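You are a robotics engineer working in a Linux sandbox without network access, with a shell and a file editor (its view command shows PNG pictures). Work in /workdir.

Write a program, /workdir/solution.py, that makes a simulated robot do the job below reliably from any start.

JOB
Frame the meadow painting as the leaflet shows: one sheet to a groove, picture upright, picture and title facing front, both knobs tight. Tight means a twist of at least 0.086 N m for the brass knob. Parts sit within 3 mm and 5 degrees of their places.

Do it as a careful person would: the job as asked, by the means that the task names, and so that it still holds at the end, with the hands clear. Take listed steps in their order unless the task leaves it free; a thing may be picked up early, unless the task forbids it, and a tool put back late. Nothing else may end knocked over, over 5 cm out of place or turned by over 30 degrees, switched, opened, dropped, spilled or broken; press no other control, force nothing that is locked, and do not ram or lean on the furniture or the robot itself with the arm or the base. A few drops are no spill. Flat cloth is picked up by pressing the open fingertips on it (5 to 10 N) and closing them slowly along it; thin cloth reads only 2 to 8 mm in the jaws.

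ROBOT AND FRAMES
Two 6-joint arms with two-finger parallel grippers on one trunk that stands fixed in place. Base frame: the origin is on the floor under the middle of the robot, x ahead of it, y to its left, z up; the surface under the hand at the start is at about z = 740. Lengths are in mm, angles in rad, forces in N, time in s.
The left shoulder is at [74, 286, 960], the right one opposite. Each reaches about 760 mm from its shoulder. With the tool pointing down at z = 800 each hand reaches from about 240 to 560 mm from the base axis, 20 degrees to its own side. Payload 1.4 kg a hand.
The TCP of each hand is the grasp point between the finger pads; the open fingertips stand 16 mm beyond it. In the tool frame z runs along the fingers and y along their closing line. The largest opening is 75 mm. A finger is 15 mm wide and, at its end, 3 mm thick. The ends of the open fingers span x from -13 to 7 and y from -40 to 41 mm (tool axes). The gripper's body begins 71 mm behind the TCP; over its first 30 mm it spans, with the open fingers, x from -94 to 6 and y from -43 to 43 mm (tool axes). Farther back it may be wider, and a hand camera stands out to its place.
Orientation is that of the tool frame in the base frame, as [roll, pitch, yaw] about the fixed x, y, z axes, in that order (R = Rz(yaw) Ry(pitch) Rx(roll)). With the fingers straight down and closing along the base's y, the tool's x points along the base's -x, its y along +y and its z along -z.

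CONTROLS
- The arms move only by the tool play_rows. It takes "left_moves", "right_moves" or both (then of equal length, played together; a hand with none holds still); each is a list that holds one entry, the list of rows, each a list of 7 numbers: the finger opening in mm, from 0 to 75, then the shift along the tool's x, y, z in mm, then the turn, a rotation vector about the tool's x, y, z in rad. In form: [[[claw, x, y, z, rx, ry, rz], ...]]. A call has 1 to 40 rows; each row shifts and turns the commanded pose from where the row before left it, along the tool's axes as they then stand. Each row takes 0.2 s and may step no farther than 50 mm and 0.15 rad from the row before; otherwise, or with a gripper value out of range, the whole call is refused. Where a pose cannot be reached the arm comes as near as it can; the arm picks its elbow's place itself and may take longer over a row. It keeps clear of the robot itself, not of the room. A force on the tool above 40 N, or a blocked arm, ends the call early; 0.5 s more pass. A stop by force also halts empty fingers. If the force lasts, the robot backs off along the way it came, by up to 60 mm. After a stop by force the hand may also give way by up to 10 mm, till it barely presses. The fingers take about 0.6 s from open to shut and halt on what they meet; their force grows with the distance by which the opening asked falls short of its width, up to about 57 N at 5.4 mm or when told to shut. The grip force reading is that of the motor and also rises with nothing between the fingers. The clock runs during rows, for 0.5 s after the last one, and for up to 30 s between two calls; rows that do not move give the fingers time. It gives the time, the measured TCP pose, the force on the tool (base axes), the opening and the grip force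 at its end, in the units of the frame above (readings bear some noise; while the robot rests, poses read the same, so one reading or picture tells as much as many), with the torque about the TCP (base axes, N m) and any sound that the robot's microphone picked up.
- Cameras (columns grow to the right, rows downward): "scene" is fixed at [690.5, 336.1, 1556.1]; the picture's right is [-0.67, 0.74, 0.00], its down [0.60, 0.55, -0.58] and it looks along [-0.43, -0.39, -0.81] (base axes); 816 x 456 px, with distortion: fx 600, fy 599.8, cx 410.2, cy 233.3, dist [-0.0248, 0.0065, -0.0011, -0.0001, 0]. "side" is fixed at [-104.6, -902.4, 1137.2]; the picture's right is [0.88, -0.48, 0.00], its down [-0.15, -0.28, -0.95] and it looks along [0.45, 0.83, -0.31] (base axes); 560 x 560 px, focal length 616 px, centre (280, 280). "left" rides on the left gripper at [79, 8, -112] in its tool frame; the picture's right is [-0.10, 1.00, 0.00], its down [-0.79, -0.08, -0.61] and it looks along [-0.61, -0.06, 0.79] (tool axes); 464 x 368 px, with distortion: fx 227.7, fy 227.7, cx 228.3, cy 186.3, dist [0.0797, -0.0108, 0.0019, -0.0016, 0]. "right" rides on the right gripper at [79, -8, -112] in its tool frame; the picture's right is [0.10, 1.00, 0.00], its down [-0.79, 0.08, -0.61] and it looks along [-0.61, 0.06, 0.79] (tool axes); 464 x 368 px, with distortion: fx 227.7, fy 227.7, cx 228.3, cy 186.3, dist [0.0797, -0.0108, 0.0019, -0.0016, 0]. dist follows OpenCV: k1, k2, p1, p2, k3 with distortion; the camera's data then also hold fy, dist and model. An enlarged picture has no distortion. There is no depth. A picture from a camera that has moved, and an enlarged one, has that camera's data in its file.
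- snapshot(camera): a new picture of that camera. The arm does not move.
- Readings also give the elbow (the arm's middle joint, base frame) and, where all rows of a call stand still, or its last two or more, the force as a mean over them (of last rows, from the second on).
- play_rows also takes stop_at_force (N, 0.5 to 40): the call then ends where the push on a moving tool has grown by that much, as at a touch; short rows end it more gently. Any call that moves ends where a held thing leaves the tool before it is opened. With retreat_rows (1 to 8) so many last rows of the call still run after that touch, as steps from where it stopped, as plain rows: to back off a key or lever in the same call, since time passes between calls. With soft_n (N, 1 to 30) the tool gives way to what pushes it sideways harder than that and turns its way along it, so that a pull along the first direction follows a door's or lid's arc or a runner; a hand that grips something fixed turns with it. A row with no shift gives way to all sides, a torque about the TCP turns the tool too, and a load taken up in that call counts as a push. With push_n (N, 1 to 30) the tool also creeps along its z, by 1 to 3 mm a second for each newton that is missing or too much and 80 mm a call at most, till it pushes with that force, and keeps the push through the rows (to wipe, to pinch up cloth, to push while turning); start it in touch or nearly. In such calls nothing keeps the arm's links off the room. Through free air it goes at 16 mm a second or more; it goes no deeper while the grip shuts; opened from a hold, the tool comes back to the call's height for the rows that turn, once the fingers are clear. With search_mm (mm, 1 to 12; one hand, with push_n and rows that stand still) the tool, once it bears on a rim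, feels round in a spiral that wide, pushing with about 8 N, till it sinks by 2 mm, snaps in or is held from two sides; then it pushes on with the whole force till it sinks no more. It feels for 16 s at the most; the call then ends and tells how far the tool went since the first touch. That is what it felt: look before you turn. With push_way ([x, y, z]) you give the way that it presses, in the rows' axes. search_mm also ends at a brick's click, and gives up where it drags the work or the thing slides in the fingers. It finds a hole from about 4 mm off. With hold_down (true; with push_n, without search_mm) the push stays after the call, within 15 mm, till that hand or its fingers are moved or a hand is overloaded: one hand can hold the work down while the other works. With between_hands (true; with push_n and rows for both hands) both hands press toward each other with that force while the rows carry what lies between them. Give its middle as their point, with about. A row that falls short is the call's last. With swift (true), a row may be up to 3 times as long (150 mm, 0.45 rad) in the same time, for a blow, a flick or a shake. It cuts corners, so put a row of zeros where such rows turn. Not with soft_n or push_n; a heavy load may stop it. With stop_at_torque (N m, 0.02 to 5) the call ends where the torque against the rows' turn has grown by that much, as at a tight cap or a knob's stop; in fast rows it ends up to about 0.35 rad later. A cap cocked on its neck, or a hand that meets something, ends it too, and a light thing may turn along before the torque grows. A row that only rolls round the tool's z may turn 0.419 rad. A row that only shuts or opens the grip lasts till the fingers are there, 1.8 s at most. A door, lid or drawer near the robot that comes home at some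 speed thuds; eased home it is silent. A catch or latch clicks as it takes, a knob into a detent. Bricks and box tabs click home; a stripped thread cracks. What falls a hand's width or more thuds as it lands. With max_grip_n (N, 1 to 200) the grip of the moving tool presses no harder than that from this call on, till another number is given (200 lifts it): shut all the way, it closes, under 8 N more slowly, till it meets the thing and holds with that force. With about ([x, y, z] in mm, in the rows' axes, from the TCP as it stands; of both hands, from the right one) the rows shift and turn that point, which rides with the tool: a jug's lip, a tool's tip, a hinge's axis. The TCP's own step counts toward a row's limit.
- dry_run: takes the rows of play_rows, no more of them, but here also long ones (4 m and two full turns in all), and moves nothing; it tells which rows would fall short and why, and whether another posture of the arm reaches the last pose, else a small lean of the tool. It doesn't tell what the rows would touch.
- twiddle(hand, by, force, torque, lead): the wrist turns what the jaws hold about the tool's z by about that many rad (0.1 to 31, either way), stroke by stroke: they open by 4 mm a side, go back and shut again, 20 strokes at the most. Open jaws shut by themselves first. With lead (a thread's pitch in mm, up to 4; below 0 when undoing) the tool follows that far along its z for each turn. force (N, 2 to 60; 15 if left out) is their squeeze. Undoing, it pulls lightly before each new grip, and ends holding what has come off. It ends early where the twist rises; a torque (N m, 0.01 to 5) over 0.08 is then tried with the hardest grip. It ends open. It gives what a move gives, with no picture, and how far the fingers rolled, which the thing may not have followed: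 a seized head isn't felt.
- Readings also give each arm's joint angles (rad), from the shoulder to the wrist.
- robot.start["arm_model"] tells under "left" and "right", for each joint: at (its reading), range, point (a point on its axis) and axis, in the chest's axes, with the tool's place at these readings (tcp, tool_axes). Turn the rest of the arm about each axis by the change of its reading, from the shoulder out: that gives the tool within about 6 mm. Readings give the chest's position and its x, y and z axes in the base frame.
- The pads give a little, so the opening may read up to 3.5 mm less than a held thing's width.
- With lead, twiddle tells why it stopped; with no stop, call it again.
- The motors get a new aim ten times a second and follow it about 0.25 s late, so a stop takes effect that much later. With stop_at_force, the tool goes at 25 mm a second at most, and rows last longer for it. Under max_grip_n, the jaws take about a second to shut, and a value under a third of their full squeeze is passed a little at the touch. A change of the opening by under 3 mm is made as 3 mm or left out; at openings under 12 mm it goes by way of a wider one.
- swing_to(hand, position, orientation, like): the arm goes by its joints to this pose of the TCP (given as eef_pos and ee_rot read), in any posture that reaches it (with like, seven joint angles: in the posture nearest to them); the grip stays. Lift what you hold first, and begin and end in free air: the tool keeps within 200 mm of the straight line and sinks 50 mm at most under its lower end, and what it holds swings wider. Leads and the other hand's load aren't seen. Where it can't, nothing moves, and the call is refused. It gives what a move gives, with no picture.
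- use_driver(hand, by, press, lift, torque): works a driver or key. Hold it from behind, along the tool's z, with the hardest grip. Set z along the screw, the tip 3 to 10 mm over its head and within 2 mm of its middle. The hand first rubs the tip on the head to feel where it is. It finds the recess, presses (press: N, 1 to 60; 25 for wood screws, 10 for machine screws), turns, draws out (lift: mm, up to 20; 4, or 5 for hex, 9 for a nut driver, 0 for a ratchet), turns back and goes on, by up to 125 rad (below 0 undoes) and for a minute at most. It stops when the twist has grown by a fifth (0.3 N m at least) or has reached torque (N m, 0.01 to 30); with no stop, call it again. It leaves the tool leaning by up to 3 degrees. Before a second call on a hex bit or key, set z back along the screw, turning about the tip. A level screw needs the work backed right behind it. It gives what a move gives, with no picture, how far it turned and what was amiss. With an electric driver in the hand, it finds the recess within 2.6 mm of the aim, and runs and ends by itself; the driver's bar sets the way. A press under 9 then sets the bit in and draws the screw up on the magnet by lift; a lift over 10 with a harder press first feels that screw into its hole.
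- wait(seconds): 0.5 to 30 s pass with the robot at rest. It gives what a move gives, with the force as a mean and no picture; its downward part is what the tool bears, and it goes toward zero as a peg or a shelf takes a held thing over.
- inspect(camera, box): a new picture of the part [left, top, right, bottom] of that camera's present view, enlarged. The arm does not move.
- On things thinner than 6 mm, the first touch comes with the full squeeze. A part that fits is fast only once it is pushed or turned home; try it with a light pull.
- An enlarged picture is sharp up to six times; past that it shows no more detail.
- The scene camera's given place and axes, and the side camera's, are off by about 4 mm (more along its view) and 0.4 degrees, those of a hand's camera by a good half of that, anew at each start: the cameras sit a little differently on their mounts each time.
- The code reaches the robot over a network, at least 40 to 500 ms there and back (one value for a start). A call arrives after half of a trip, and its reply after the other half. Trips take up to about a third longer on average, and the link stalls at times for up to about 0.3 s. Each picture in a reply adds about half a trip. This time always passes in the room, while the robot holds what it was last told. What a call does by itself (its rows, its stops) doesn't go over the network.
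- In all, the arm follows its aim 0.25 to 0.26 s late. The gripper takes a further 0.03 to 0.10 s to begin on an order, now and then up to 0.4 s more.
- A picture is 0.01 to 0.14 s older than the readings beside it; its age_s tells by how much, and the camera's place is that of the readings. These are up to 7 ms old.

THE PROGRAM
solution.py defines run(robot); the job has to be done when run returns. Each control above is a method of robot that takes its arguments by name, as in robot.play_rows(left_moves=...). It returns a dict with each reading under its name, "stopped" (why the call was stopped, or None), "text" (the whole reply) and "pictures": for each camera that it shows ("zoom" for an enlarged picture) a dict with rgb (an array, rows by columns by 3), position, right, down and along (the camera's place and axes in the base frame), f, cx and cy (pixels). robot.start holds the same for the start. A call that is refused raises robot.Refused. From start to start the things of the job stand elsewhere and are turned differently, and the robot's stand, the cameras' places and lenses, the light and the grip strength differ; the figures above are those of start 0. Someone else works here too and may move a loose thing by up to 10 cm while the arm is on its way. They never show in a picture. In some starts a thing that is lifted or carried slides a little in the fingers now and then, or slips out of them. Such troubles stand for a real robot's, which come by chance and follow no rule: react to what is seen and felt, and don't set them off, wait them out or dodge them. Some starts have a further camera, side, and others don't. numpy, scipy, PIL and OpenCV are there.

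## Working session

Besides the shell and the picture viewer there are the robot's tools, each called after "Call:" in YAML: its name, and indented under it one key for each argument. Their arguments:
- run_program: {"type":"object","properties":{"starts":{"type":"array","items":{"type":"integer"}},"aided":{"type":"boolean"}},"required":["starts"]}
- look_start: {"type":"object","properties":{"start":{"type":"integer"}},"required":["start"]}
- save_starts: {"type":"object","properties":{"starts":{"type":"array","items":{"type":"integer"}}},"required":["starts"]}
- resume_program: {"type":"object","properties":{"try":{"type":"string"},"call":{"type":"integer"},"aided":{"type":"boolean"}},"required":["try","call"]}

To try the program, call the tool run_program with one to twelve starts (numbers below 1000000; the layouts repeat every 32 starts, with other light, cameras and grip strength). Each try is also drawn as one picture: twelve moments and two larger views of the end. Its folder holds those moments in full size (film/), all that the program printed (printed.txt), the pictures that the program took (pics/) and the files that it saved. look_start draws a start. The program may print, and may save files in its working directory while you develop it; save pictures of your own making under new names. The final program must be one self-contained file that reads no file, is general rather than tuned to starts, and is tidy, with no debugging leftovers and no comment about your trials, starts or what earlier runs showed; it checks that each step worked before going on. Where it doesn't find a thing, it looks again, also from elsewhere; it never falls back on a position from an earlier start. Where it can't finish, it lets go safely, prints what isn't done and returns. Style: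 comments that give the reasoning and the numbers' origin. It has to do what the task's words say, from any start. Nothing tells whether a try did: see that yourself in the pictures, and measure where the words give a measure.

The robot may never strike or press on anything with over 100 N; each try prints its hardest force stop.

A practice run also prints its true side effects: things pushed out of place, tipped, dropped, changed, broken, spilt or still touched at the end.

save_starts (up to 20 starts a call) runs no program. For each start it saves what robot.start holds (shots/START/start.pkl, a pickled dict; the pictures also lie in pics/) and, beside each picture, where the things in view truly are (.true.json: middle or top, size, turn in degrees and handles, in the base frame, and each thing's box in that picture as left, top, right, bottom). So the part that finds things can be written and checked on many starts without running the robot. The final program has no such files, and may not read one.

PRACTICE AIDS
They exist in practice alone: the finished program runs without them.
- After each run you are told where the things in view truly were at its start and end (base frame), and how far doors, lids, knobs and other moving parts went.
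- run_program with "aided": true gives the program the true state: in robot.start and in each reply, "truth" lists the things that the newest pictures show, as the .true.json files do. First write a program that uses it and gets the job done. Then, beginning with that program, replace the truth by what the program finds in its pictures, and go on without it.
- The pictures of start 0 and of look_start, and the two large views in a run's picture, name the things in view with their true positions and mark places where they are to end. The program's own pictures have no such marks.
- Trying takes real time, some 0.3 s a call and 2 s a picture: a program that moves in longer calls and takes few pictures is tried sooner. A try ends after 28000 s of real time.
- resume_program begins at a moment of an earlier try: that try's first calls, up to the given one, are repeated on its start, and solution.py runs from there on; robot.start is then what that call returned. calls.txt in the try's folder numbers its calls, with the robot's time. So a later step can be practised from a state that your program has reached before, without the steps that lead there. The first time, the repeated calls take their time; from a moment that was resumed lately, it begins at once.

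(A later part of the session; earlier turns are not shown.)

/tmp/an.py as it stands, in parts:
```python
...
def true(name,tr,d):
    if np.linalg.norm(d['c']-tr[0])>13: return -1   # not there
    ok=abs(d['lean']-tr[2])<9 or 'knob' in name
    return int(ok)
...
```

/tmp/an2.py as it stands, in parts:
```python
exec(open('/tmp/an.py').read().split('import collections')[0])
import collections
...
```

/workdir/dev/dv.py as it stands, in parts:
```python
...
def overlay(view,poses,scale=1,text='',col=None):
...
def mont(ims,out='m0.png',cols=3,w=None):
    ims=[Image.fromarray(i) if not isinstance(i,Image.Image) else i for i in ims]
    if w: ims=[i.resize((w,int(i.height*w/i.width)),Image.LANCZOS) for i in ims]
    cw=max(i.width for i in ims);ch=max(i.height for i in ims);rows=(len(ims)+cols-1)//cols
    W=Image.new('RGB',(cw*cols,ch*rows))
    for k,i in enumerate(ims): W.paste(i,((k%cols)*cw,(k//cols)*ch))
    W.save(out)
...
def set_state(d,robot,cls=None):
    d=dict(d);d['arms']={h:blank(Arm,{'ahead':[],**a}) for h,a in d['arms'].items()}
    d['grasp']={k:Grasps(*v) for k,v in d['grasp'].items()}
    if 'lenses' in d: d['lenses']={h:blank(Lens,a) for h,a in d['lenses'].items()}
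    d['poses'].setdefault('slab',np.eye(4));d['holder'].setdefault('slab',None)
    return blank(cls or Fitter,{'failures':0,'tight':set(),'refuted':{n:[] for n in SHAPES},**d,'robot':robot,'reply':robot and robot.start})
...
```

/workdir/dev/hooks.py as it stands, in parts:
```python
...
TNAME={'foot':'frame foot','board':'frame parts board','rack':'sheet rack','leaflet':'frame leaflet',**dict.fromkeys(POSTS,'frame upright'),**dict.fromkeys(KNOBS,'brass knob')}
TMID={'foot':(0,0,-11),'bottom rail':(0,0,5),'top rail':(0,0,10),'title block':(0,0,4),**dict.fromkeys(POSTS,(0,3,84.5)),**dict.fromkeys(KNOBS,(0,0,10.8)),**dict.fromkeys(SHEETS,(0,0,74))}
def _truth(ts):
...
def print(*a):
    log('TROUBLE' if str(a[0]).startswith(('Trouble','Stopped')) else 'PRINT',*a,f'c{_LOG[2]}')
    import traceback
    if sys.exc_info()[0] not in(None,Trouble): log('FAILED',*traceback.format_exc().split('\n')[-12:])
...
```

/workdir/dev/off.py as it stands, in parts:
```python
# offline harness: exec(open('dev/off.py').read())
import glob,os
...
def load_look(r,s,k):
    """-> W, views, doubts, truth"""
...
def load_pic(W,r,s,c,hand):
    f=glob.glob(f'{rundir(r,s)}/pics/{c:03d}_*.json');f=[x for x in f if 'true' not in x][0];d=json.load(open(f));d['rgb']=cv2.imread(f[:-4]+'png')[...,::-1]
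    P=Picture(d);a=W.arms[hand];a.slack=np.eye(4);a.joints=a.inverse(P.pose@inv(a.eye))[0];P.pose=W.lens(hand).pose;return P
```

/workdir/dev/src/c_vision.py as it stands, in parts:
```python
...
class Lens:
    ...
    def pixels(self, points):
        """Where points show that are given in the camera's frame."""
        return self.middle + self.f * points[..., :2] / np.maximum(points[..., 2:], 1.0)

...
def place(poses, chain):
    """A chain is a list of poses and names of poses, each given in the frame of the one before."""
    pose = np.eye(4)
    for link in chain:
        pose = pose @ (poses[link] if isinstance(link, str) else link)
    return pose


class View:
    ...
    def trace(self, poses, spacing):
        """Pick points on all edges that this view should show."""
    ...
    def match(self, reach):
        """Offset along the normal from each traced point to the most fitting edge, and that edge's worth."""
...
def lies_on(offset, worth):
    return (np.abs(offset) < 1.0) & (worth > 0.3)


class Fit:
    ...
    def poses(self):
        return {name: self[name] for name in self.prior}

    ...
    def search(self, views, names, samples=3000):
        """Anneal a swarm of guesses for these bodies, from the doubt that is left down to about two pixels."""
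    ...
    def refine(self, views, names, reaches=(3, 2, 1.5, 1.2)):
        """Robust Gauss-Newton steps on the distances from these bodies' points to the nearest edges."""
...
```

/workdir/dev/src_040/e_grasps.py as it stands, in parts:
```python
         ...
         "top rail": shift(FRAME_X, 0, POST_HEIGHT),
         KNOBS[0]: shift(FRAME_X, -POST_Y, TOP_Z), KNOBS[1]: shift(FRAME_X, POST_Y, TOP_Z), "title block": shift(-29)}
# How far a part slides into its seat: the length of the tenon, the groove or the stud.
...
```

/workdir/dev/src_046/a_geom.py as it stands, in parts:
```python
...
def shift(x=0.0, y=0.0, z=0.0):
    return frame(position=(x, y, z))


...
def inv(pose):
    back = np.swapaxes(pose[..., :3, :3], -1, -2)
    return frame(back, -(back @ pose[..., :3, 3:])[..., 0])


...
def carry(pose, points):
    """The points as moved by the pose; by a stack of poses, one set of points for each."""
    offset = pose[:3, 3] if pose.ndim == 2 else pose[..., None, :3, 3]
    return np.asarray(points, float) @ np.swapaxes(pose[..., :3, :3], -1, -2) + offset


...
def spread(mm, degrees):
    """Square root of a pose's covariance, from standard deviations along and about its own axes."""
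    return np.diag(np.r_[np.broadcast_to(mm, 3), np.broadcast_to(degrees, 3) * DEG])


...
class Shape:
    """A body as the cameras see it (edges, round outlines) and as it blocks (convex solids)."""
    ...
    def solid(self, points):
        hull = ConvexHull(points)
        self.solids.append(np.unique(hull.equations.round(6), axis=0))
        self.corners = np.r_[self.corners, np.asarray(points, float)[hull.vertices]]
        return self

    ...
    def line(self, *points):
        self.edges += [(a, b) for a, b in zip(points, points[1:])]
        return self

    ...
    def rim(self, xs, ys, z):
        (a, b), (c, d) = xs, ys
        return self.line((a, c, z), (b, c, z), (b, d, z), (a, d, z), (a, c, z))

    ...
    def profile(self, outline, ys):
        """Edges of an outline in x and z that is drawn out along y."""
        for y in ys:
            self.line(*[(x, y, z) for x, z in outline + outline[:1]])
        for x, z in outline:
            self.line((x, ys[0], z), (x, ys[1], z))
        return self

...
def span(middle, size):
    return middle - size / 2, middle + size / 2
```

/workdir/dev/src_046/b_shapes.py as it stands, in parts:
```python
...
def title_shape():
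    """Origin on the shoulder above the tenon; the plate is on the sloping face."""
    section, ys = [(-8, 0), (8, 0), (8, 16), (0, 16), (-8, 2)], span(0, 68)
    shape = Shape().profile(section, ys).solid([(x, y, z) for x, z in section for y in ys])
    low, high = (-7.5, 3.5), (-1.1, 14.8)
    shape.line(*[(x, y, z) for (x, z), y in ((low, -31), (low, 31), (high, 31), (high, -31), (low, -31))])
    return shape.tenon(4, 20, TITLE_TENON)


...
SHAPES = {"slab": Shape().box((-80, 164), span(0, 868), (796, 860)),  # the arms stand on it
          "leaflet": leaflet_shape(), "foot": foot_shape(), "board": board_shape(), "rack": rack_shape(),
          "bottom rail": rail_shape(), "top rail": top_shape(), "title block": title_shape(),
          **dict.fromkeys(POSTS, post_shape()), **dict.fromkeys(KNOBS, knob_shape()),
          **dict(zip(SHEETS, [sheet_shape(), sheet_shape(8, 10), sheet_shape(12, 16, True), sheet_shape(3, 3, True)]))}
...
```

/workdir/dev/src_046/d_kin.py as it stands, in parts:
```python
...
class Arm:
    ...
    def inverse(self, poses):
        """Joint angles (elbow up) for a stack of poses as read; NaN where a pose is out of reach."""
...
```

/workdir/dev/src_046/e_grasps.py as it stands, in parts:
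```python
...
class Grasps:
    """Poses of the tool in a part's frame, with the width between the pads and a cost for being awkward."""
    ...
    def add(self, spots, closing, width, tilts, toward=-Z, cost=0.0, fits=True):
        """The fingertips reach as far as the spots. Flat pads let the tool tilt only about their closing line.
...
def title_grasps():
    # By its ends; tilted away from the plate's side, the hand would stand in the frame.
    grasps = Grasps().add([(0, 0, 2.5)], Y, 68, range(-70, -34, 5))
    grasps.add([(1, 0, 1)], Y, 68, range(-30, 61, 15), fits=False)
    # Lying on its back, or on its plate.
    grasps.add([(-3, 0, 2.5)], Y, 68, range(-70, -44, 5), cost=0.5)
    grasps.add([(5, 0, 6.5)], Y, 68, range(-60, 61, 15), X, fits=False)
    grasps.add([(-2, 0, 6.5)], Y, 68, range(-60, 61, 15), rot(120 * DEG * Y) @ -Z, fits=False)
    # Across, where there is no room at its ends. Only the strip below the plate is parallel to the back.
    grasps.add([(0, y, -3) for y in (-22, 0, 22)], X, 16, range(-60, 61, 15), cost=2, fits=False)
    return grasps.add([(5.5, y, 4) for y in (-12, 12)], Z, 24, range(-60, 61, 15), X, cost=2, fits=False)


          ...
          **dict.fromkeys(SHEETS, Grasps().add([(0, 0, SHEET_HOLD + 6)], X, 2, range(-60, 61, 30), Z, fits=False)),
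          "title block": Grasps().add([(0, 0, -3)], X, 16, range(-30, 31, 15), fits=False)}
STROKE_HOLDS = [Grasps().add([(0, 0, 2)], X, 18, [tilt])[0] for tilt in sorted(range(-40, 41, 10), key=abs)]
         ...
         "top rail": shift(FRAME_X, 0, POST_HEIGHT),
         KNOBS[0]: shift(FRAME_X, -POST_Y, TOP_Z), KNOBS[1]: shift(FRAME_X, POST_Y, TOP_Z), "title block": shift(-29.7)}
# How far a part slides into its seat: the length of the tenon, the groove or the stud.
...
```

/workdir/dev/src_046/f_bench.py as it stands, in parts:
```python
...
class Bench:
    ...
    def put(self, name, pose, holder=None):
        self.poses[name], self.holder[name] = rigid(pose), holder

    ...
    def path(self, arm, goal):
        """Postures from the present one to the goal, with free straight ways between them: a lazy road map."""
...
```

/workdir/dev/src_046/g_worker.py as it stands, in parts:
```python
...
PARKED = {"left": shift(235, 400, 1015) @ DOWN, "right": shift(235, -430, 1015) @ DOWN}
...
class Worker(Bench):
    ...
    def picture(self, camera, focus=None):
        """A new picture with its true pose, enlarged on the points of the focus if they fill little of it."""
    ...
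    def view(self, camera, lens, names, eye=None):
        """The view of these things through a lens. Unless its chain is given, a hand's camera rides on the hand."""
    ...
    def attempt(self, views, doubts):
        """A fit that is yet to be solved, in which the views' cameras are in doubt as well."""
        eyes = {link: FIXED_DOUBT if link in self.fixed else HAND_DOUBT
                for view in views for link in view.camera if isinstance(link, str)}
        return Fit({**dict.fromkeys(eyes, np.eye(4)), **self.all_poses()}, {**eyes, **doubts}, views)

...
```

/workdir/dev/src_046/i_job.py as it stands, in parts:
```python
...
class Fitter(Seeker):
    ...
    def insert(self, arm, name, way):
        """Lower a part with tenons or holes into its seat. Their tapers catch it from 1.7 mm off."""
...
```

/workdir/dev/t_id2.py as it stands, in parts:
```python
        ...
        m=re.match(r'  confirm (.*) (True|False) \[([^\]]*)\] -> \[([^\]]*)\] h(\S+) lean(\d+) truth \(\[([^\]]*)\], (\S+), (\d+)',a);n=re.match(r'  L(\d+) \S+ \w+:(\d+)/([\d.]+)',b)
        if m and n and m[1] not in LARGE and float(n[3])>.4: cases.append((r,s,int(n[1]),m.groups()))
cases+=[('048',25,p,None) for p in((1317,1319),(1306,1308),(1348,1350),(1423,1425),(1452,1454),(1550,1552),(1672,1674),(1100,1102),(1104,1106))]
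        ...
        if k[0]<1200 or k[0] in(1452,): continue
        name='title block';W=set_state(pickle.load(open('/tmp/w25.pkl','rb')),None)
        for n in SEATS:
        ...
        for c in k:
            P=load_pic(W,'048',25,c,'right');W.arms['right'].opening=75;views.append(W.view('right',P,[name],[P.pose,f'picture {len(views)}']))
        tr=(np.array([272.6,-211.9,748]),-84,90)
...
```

```bash
cd /workdir; cat > /tmp/edge.py <<'E'
exec(open('dev/off.py').read())
import re
C=pickle.load(open('/tmp/id2_0.pkl','rb'))+pickle.load(open('/tmp/id2_1.pkl','rb'))
name=sys.argv[1];E=np.array(SHAPES[name].edges,float);st=[]
def seg(P):
    a,b=E[:,0],E[:,1];t=np.clip(((P[:,None]-a)*(b-a)).sum(2)/((b-a)**2).sum(1),0,1)
    return np.linalg.norm(a+t[...,None]*(b-a)-P[:,None],axis=2).argmin(1)
tot=np.zeros((len(E),2,2));offs=[[] for _ in E]
for key,nm,tr,fits,best in C:
    if nm.split()[-1]!=name.split()[-1] or 'rail' in nm and nm!=name or key.startswith('048'): continue
    good=[d for d in fits if np.linalg.norm(d['c']-tr[0])<17 and abs(d['lean']-tr[2])<6 and d['least']>.55 and d['found'].mean()>.62]
    if not good: continue
    d=max(good,key=lambda d:d['found'].sum()-2*(d['w']*~d['found']).sum());r,s,k=key.split(':')
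    W,views,_,_=load_look(r,s,int(k));W.put(nm,d['pose']);f=W.attempt(views,{nm:spread(.5,1)});f.search(views,[nm]);f.refine(views,[nm])
    P=np.concatenate([v.points[nm] for v in views]);w=np.concatenate([v.weights for v in views]);e=seg(P)
    for k,ww,fd in zip(e,w,f.found): tot[k,int(ww<1)]+=(fd,1)
for k,e in enumerate(E):
    if tot[k,:,1].sum()>60: print(e[0],e[1],'outline',int(tot[k,0,1]),round(tot[k,0,0]/max(tot[k,0,1],1),2),'crease',int(tot[k,1,1]),round(tot[k,1,0]/max(tot[k,1,1],1),2))
E
. dev/env; python /tmp/edge.py 'title block' > /tmp/e1.txt & python /tmp/edge.py 'bottom rail' > /tmp/e2.txt; wait; cat /tmp/e1.txt; echo; cat /tmp/e2.txt
```

```text
[ -8. -34.   0.] [  8. -34.   0.] outline 327 0.94 crease 56 1.0
[  8. -34.   0.] [  8. -34.  16.] outline 286 0.98 crease 147 0.88
[  8. -34.  16.] [  0. -34.  16.] outline 196 0.98 crease 96 0.99
[  0. -34.  16.] [ -8. -34.   2.] outline 447 1.0 crease 155 0.92
[ -8. -34.   2.] [ -8. -34.   0.] outline 85 0.96 crease 8 0.88
[-8. 34.  0.] [ 8. 34.  0.] outline 331 0.92 crease 78 0.88
[ 8. 34.  0.] [ 8. 34. 16.] outline 446 0.96 crease 96 1.0
[ 8. 34. 16.] [ 0. 34. 16.] outline 198 0.97 crease 102 0.98
[ 0. 34. 16.] [-8. 34.  2.] outline 292 1.0 crease 277 0.94
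[-8. 34.  2.] [-8. 34.  0.] outline 66 0.97 crease 20 0.8
[ -8. -34.   0.] [-8. 34.  0.] outline 1193 0.96 crease 1060 0.81
[  8. -34.   0.] [ 8. 34.  0.] outline 572 0.99 crease 969 0.87
[  8. -34.  16.] [ 8. 34. 16.] outline 2120 0.99 crease 1042 0.9
[  0. -34.  16.] [ 0. 34. 16.] outline 1266 0.94 crease 1735 0.98
[ -8. -34.   2.] [-8. 34.  2.] outline 21 0.86 crease 1994 0.84
[ -7.5 -31.    3.5] [-7.5 31.   3.5] outline 0 0.0 crease 1842 0.99
[-7.5 31.   3.5] [-1.1 31.  14.8] outline 0 0.0 crease 393 1.0
[-1.1 31.  14.8] [ -1.1 -31.   14.8] outline 710 1.0 crease 1689 0.98
[ -1.1 -31.   14.8] [ -7.5 -31.    3.5] outline 0 0.0 crease 382 0.99
[ -4.  -20.   -5.2] [ -2.7 -18.7  -8. ] outline 71 0.52 crease 11 0.55
[-4.  20.  -5.2] [-2.7 18.7 -8. ] outline 58 0.64 crease 25 0.12
[ 4. 20.  0.] [ 4.  20.  -5.2] outline 30 0.3 crease 41 0.39
[ 4.  20.  -5.2] [ 2.7 18.7 -8. ] outline 54 0.39 crease 16 0.5
[  4. -20.   0.] [ 4. 20.  0.] outline 0 0.0 crease 250 0.59
[-4. 20.  0.] [ -4. -20.   0.] outline 0 0.0 crease 150 0.42
[  2.7 -18.7  -8. ] [ 2.7 18.7 -8. ] outline 707 0.71 crease 212 0.51
[ 2.7 18.7 -8. ] [-2.7 18.7 -8. ] outline 28 0.86 crease 35 0.6
[-2.7 18.7 -8. ] [ -2.7 -18.7  -8. ] outline 1060 0.53 crease 196 0.26

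[ 16.  -50.3   0. ] [ 16.  -50.3  20. ] outline 416 0.97 crease 174 0.88
[ 16.  -50.3  20. ] [ 11.7 -50.3  20. ] outline 74 0.91 crease 64 0.92
[ 11.7 -50.3  20. ] [ 11.7 -50.3  14. ] outline 44 1.0 crease 92 0.74
[ 11.7 -50.3  14. ] [-11.7 -50.3  14. ] outline 256 0.94 crease 391 0.91
[-11.7 -50.3  14. ] [-11.7 -50.3  20. ] outline 61 0.93 crease 98 0.74
[-11.7 -50.3  20. ] [-16.  -50.3  20. ] outline 61 0.92 crease 69 0.99
[-16.  -50.3  20. ] [-16.  -50.3   0. ] outline 336 0.99 crease 137 0.82
[-16.  -50.3   0. ] [ 16.  -50.3   0. ] outline 602 0.98 crease 30 0.77
[16.  50.3  0. ] [16.  50.3 20. ] outline 311 0.95 crease 195 0.83
[16.  50.3 20. ] [11.7 50.3 20. ] outline 73 0.93 crease 63 0.9
[11.7 50.3 20. ] [11.7 50.3 14. ] outline 62 0.94 crease 91 0.78
[11.7 50.3 14. ] [-11.7  50.3  14. ] outline 272 0.95 crease 341 0.79
[-11.7  50.3  14. ] [-11.7  50.3  20. ] outline 55 0.98 crease 86 0.58
[-11.7  50.3  20. ] [-16.   50.3  20. ] outline 76 0.83 crease 53 0.87
[-16.   50.3  20. ] [-16.   50.3   0. ] outline 389 0.97 crease 116 0.84
[-16.   50.3   0. ] [16.  50.3  0. ] outline 522 0.95 crease 33 0.7
[ 16.  -50.3   0. ] [16.  50.3  0. ] outline 1641 0.97 crease 651 0.9
[ 16.  -50.3  20. ] [16.  50.3 20. ] outline 1917 0.98 crease 1586 0.92
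[ 11.7 -50.3  20. ] [11.7 50.3 20. ] outline 199 0.95 crease 2856 0.93
[ 11.7 -50.3  14. ] [11.7 50.3 14. ] outline 0 0.0 crease 1323 0.89
[-11.7 -50.3  14. ] [-11.7  50.3  14. ] outline 0 0.0 crease 1544 0.91
[-11.7 -50.3  20. ] [-11.7  50.3  20. ] outline 235 0.94 crease 2808 0.94
[-16.  -50.3  20. ] [-16.   50.3  20. ] outline 1982 0.99 crease 1312 0.9
[-16.  -50.3   0. ] [-16.   50.3   0. ] outline 1320 0.96 crease 484 0.98
[  5. -30.   0.] [  5.  -30.   -7.2] outline 31 0.9 crease 32 0.91
[  5. -30.   0.] [ 5. 30.  0.] outline 0 0.0 crease 262 0.56
[-5. 30.  0.] [ -5. -30.   0.] outline 0 0.0 crease 230 0.69
[  3.7 -28.7 -10. ] [  3.7  28.7 -10. ] outline 486 0.97 crease 84 0.99
[ -3.7  28.7 -10. ] [ -3.7 -28.7 -10. ] outline 375 0.94 crease 137 0.93
```

```bash
cd /workdir; cat > /tmp/ten.py <<'E'
exec(open('dev/off.py').read())
C=pickle.load(open('/tmp/id2_0.pkl','rb'))+pickle.load(open('/tmp/id2_1.pkl','rb'))
name='title block';cases=[]
for key,nm,tr,fits,best in C:
    if nm!=name: continue
    good=[d for d in fits if np.linalg.norm(d['c']-tr[0])<17 and abs(d['lean']-tr[2])<6 and d['least']>.55 and d['found'].mean()>.6]
    if not good: continue
    d=max(good,key=lambda d:d['found'].sum()-2*(d['w']*~d['found']).sum());r,s,k=key.split(':')
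    if r=='048':
        W=set_state(pickle.load(open('/tmp/w25.pkl','rb')),None);a=W.arms['left'];a.joints=a.inverse(PARKED['left'])[0];W.put(name,d['pose']);views=[]
        for c in eval(k):
            P=load_pic(W,'048',25,c,'right');W.arms['right'].opening=75;views.append(W.view('right',P,[name],[P.pose,f'picture {len(views)}']))
    else: W,views,_,_=load_look(r,s,int(k))
    W.put(nm,d['pose']);f=W.attempt(views,{nm:spread(.5,1)});f.search(views,[nm]);f.refine(views,[nm]);cases.append((key,f,tr[2]))
print(len(cases))
body=Shape().solid([(x,y,z) for x,z in [(-8,0),(8,0),(8,16),(0,16),(-8,2)] for y in(-34,34)])
# heat map: for a line along y at (x,z), mean edge strength in all views where not hidden by body
xs,zs=np.arange(-6,6.01,.25),np.arange(-11,.01,.25);S=np.zeros((len(zs),len(xs)));N=S.copy();ims=[]
for key,f,tilt in cases:
    P=f.poses()
    for v in f.views:
        T=inv(place(P,v.camera))@f[name];eye=inv(T)[:3,3]
        if v.picture.f/np.linalg.norm(eye)<2: continue
        px=v.picture.pixels(carry(T,np.array([(0,0,-4.)])))[0];
        if eye[2]<60 or tilt>45:
            im=overlay(v,P,3);x,y=(px*3).astype(int);c=im[max(y-130,0):y+130,max(x-200,0):x+200]
            if c.size: ims.append(cv2.putText(np.ascontiguousarray(c),key,(3,14),0,.45,(0,0,255),1))
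print(len(ims));mont(ims[::max(1,len(ims)//24)][:24],cols=4)
pickle.dump([(k,t,[(v.picture.tone,v.picture.f,v.picture.middle,inv(place(f.poses(),v.camera))@f[name]) for v in f.views]) for k,f,t in cases],open('/tmp/ten.pkl','wb'))
E
. dev/env; python /tmp/ten.py
```

```text
65
36
```

View /workdir/m0.png

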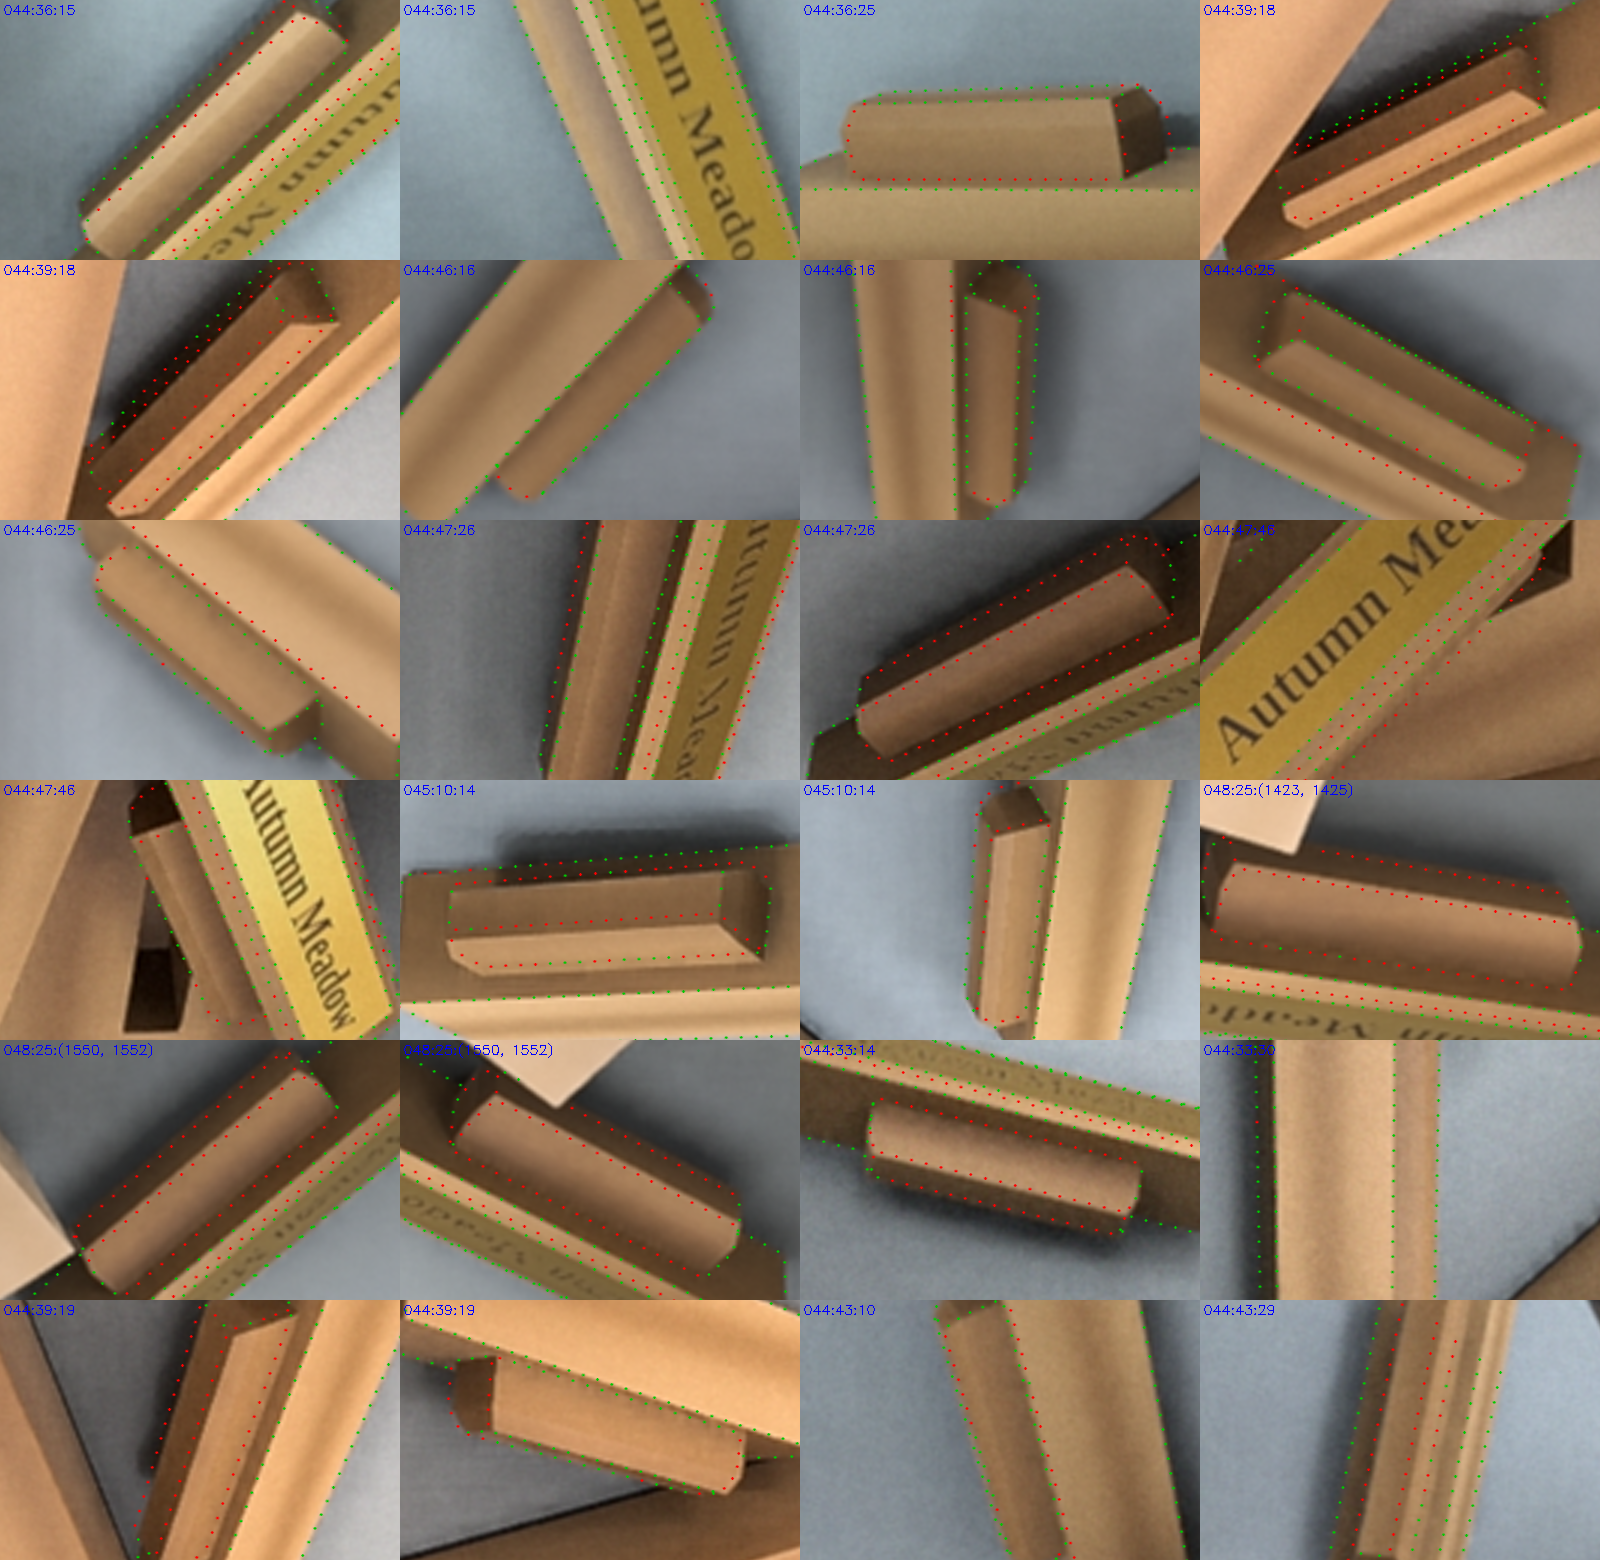

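```bash
cd /workdir; cat > /tmp/ten2.py <<'E'
src=open('/tmp/ten.py').read().split("body=Shape()")[0];exec(src)
def mk(p):
    dx,hx,hy,dep,tap,tl,x0,x1,h,xt,zs=p
    section,ys=[(x0,0),(x1,0),(x1,h),(xt,h),(x0,zs)],span(0,68)
    s=Shape().profile(section,ys).solid([(x,y,z) for x,z in section for y in ys])
    low,high=(-7.5,3.5),(-1.1,14.8)
    s.line(*[(x,y,z) for (x,z),y in((low,-31),(low,31),(high,31),(high,-31),(low,-31))])
    ribs=[[(dx+a*hx,b*hy,0),(dx+a*hx,b*hy,tl-dep),(dx+a*(hx-tap),b*(hy-tap),-dep)] for a,b in itertools.product((-1,1),repeat=2)]
    for r in ribs: s.line(*r)
    s.rim((dx-hx,dx+hx),(-hy,hy),0).rim((dx+tap-hx,dx+hx-tap),(tap-hy,hy-tap),-dep)
    return s.solid(np.concatenate(ribs))
def score(p,refit=False):
    s=mk(p);tot=cnt=0;soft=0
    for key,f,t in cases:
        for v in f.views: v.bodies={name:(s,v.bodies[name][1])}
        if refit: f.refine(f.views,[name],(1.5,1.2))
        P=f.poses()
        for v in f.views:
            v.trace(P,6);o,w=v.match(1.5);soft+=(w*np.exp(-o**2/1.2)).sum();tot+=len(o);cnt+=lies_on(o,w).sum()
    return soft/tot,cnt/tot
p=np.array([0,4,20,8,1.3,2.8,-8,8,16,0,2.]);nm='dx hx hy dep tap tl x0 x1 h xt zs'.split()
cases=[c for c in cases if c[2]>45]+[c for c in cases if c[2]<=45][::3]
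print(len(cases),score(p))
for rnd in range(3):
    for k in range(len(p)):
        ds=np.array([-.8,-.4,-.2,0,.2,.4,.8])/(1+rnd*.5);sc=[score(p+d*np.eye(len(p))[k])[0] for d in ds];p[k]+=ds[np.argmax(sc)]
    print(dict(zip(nm,p.round(2).tolist())),score(p,True),flush=True)
E
. dev/env; time python /tmp/ten2.py
```

```text
65
37 (np.float64(0.7493866012960431), np.float64(0.8240077177508269))
{'dx': 0.8, 'hx': 4.0, 'hy': 20.2, 'dep': 8.0, 'tap': 1.3, 'tl': 2.6, 'x0': -8.0, 'x1': 8.0, 'h': 16.0, 'xt': 0.0, 'zs': 2.0} (np.float64(0.8284962106070737), np.float64(0.9183588893493576))
{'dx': 0.93, 'hx': 4.0, 'hy': 20.07, 'dep': 8.0, 'tap': 1.17, 'tl': 2.6, 'x0': -8.13, 'x1': 8.0, 'h': 16.0, 'xt': 0.0, 'zs': 2.13} (np.float64(0.8390065188499677), np.float64(0.9213382180134099))
{'dx': 0.93, 'hx': 4.0, 'hy': 20.07, 'dep': 8.0, 'tap': 1.17, 'tl': 2.4, 'x0': -8.13, 'x1': 8.0, 'h': 16.0, 'xt': 0.0, 'zs': 2.03} (np.float64(0.8397901717100735), np.float64(0.9207489808609134))
real	1m6.177s
user	1m4.555s
sys	0m1.188s
```

```bash
cd /workdir; cp -r dev/src dev/src_048; python - <<'E'
import sys;sys.path.insert(0,'dev');from sub import sub
sub('b_shapes.py','[(-8, 0), (8, 0), (8, 16), (0, 16), (-8, 2)]','[(-9, 0), (7, 0), (7, 16), (-1, 16), (-9, 2)]')
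sub('b_shapes.py','(-7.5, 3.5), (-1.1, 14.8)','(-8.5, 3.5), (-2.1, 14.8)')
sub('e_grasps.py','shift(-29.7)','shift(-29)')
sub('e_grasps.py','''    grasps = Grasps().add([(0, 0, 2.5)], Y, 68, range(-70, -34, 5))
    grasps.add([(1, 0, 1)], Y''','''    grasps = Grasps().add([(-1, 0, 2.5)], Y, 68, range(-70, -34, 5))
    grasps.add([(0, 0, 1)], Y''')
sub('e_grasps.py','[(-3, 0, 2.5)], Y, 68','[(-4, 0, 2.5)], Y, 68')
sub('e_grasps.py','[(5, 0, 6.5)], Y, 68','[(4, 0, 6.5)], Y, 68')
sub('e_grasps.py','[(-2, 0, 6.5)], Y, 68','[(-3, 0, 6.5)], Y, 68')
sub('e_grasps.py','[(0, y, -3) for y in (-22, 0, 22)]','[(-1, y, -3) for y in (-22, 0, 22)]')
sub('e_grasps.py','[(5.5, y, 4) for y','[(4.5, y, 4) for y')
sub('e_grasps.py','Grasps().add([(0, 0, -3)], X, 16','Grasps().add([(-1, 0, -3)], X, 16')
E
sed -i "s/'title block':(0,0,4)/'title block':(-1,0,4)/" dev/hooks.py
cp /tmp/an.py dev/an.py; sed 's#/tmp/an.py#dev/an.py#' /tmp/an2.py > dev/an2.py
for k in 0 1; do mv /tmp/id2_$k.pkl /tmp/old_id2_$k.pkl; done
sed -i "s/if m and n and m\[1\] not in LARGE and float/if m and n and m[1] not in LARGE and os.environ.get('ONLY','') in m[1] and float/" dev/t_id2.py
. dev/env; export ONLY=title; (time python dev/t_id2.py 0 2 & python dev/t_id2.py 1 2; wait) 2>&1 | tail -5
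python - <<'E'
import pickle
for k in(0,1):
    a=pickle.load(open(f'/tmp/id2_{k}.pkl','rb'))+[c for c in pickle.load(open(f'/tmp/old_id2_{k}.pkl','rb')) if c[1]!='title block'];pickle.dump(a,open(f'/tmp/id2_{k}.pkl','wb'))
E
sed -i 's/>13: return/>17: return/' dev/an.py; python dev/an2.py | sed 's/np.float64//g'
```

```text
real	4m12.917s
user	3m59.195s
sys	0m9.920s
194 95
old Counter({'absent': 259, 'good': 179, 'WRONG': 8, 'missed': 7})
    040:0:6 ('WRONG', 'bottom rail', (0.97), (0.93), 0, 0.0, 19)
    044:39:25 ('missed', 'second upright', (0.85), (0.21), 89, 90.0, 31)
    044:43:34 ('missed', 'second upright', (0.98), (0.95), 80, 80.0, 9)
    044:46:32 ('missed', 'second upright', (0.39), (-0.0), 91, 90.0, 84)
    044:46:35 ('missed', 'second upright', (0.47), (0.18), 93, 90.0, 52)
    044:47:35 ('WRONG', 'first upright', (0.75), (0.61), 90, 90.0, 20)
    045:40:88 ('WRONG', 'first knob', (0.56), (0.02), 90, 0.0, 302)
    045:40:99 ('WRONG', 'first knob', (0.55), (0.44), 113, 0.0, 700)
    044:46:15 ('WRONG', 'title block', (0.84), (0.64), 129, 120.0, 12)
    043:15:28 ('WRONG', 'first upright', (0.91), (0.66), 87, 87.0, 20)
    044:33:26 ('missed', 'first upright', (0.61), (0.17), 96, 90.0, 25)
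    044:43:19 ('missed', 'first upright', (0.66), (0.37), 68, 79.0, 18)
    045:10:35 ('missed', 'bottom rail', (0.75), (0.5), 23, 16.0, 5)
    045:40:92 ('WRONG', 'first knob', (0.71), (0.05), 90, 0.0, 406)
    045:40:95 ('WRONG', 'first knob', (0.58), (0.43), 112, 0.0, 166)
{'cw': 0.4} Counter({'absent': 260, 'good': 179, 'WRONG': 7, 'missed': 7})
    045:40:88 WRONG -> ('absent', 'first knob', (0.53), (0.02), 90, 0.0, 302)
    043:15:28 WRONG -> ('absent', 'first upright', (0.87), (0.38), 86, 87.0, 18)
    044:39:13 good -> ('good', 'first upright', (0.94), (0.68), 91, 90.0, 8)
    045:40:77 absent -> ('WRONG', 'first knob', (0.59), (0.3), 90, 0.0, 156)
{'cw': 0.4, 'lw': 0.4} Counter({'absent': 258, 'good': 179, 'WRONG': 9, 'missed': 7})
    045:40:88 WRONG -> ('absent', 'first knob', (0.53), (0.02), 90, 0.0, 302)
    043:15:28 WRONG -> ('absent', 'first upright', (0.87), (0.42), 86, 87.0, 18)
    044:39:13 good -> ('good', 'first upright', (0.94), (0.68), 91, 90.0, 8)
    044:43:33 absent -> ('WRONG', 'second upright', (0.7), (0.55), 89, 80.0, 95)
    045:15:86 absent -> ('WRONG', 'top rail', (0.88), (0.63), 89, 10.0, 180)
    045:40:77 absent -> ('WRONG', 'first knob', (0.59), (0.34), 90, 0.0, 156)
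{'cw': 0.6, 'pen': 1, 'sw': 0.4, 'share': 0.72} Counter({'absent': 260, 'good': 179, 'WRONG': 7, 'missed': 7})
    044:47:35 WRONG -> ('absent', 'first upright', (0.71), (0.61), 90, 90.0, 20)
    045:40:88 WRONG -> ('absent', 'first knob', (0.53), (0.02), 90, 0.0, 302)
    044:39:13 good -> ('good', 'first upright', (0.94), (0.68), 91, 90.0, 8)
    045:40:77 absent -> ('WRONG', 'first knob', (0.59), (0.3), 90, 0.0, 156)
{'cw': 0.6, 'pen': 1, 'sw': 0.4, 'lw': 0.4, 'share': 0.72} Counter({'absent': 259, 'good': 179, 'WRONG': 8, 'missed': 7})
    044:47:35 WRONG -> ('absent', 'first upright', (0.71), (0.54), 90, 90.0, 20)
    045:40:88 WRONG -> ('absent', 'first knob', (0.53), (0.02), 90, 0.0, 302)
    044:39:13 good -> ('good', 'first upright', (0.94), (0.68), 91, 90.0, 8)
    045:15:86 absent -> ('WRONG', 'top rail', (0.88), (0.63), 89, 10.0, 180)
    045:40:77 absent -> ('WRONG', 'first knob', (0.59), (0.34), 90, 0.0, 156)
{'cw': 1, 'pen': 1, 'sw': 0.4, 'lw': 0.4} Counter({'absent': 257, 'good': 179, 'WRONG': 10, 'missed': 7})
    045:40:88 WRONG -> ('absent', 'first knob', (0.53), (0.02), 90, 0.0, 302)
    044:43:33 absent -> ('WRONG', 'second upright', (0.7), (0.55), 89, 80.0, 95)
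    045:15:86 absent -> ('WRONG', 'top rail', (0.88), (0.63), 89, 10.0, 180)
    045:40:77 absent -> ('WRONG', 'first knob', (0.59), (0.34), 90, 0.0, 156)
{'cw': 1, 'pen': 0.7, 'sw': 0.4, 'lw': 0.4} Counter({'absent': 258, 'good': 179, 'WRONG': 9, 'missed': 7})
    045:40:88 WRONG -> ('absent', 'first knob', (0.53), (0.02), 90, 0.0, 302)
    043:15:28 WRONG -> ('absent', 'first upright', (0.87), (0.42), 94, 87.0, 30)
    044:43:33 absent -> ('WRONG', 'second upright', (0.7), (0.55), 89, 80.0, 95)
    045:15:86 absent -> ('WRONG', 'top rail', (0.88), (0.63), 89, 10.0, 180)
    045:40:77 absent -> ('WRONG', 'first knob', (0.59), (0.34), 90, 0.0, 156)
{'lbonus': 300, 'sw': 0.4} Counter({'absent': 260, 'good': 180, 'WRONG': 7, 'missed': 6})
    045:40:88 WRONG -> ('absent', 'first knob', (0.53), (0.02), 90, 0.0, 302)
    045:40:99 WRONG -> ('absent', 'first knob', (0.54), (0.44), 113, 0.0, 700)
    044:39:13 good -> ('good', 'first upright', (0.94), (0.68), 91, 90.0, 8)
    045:10:35 missed -> ('good', 'bottom rail', (0.7), (0.66), 16, 16.0, 6)
    045:15:77 absent -> ('WRONG', 'top rail', (0.8), (0.56), 86, 10.0, 222)
{'lbonus': 300, 'share': 0.62} Counter({'absent': 257, 'good': 180, 'WRONG': 10, 'missed': 6})
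    045:37:60 absent -> ('WRONG', 'title block', (0.66), (0.57), 15, 0.0, 434)
    044:39:13 good -> ('good', 'first upright', (0.93), (0.68), 91, 90.0, 8)
    045:10:35 missed -> ('good', 'bottom rail', (0.71), (0.66), 16, 16.0, 6)
    045:15:77 absent -> ('WRONG', 'top rail', (0.76), (0.56), 86, 10.0, 222)
{'lbonus': 500, 'sw': 0.4, 'cw': 1, 'pen': 1} Counter({'absent': 258, 'good': 180, 'WRONG': 9, 'missed': 6})
    045:40:88 WRONG -> ('absent', 'first knob', (0.53), (0.02), 90, 0.0, 302)
    044:39:13 good -> ('good', 'first upright', (0.94), (0.68), 91, 90.0, 8)
    045:10:35 missed -> ('good', 'bottom rail', (0.7), (0.66), 16, 16.0, 6)
    045:15:77 absent -> ('WRONG', 'top rail', (0.8), (0.56), 86, 10.0, 222)
    045:40:77 absent -> ('WRONG', 'first knob', (0.59), (0.3), 90, 0.0, 156)
```

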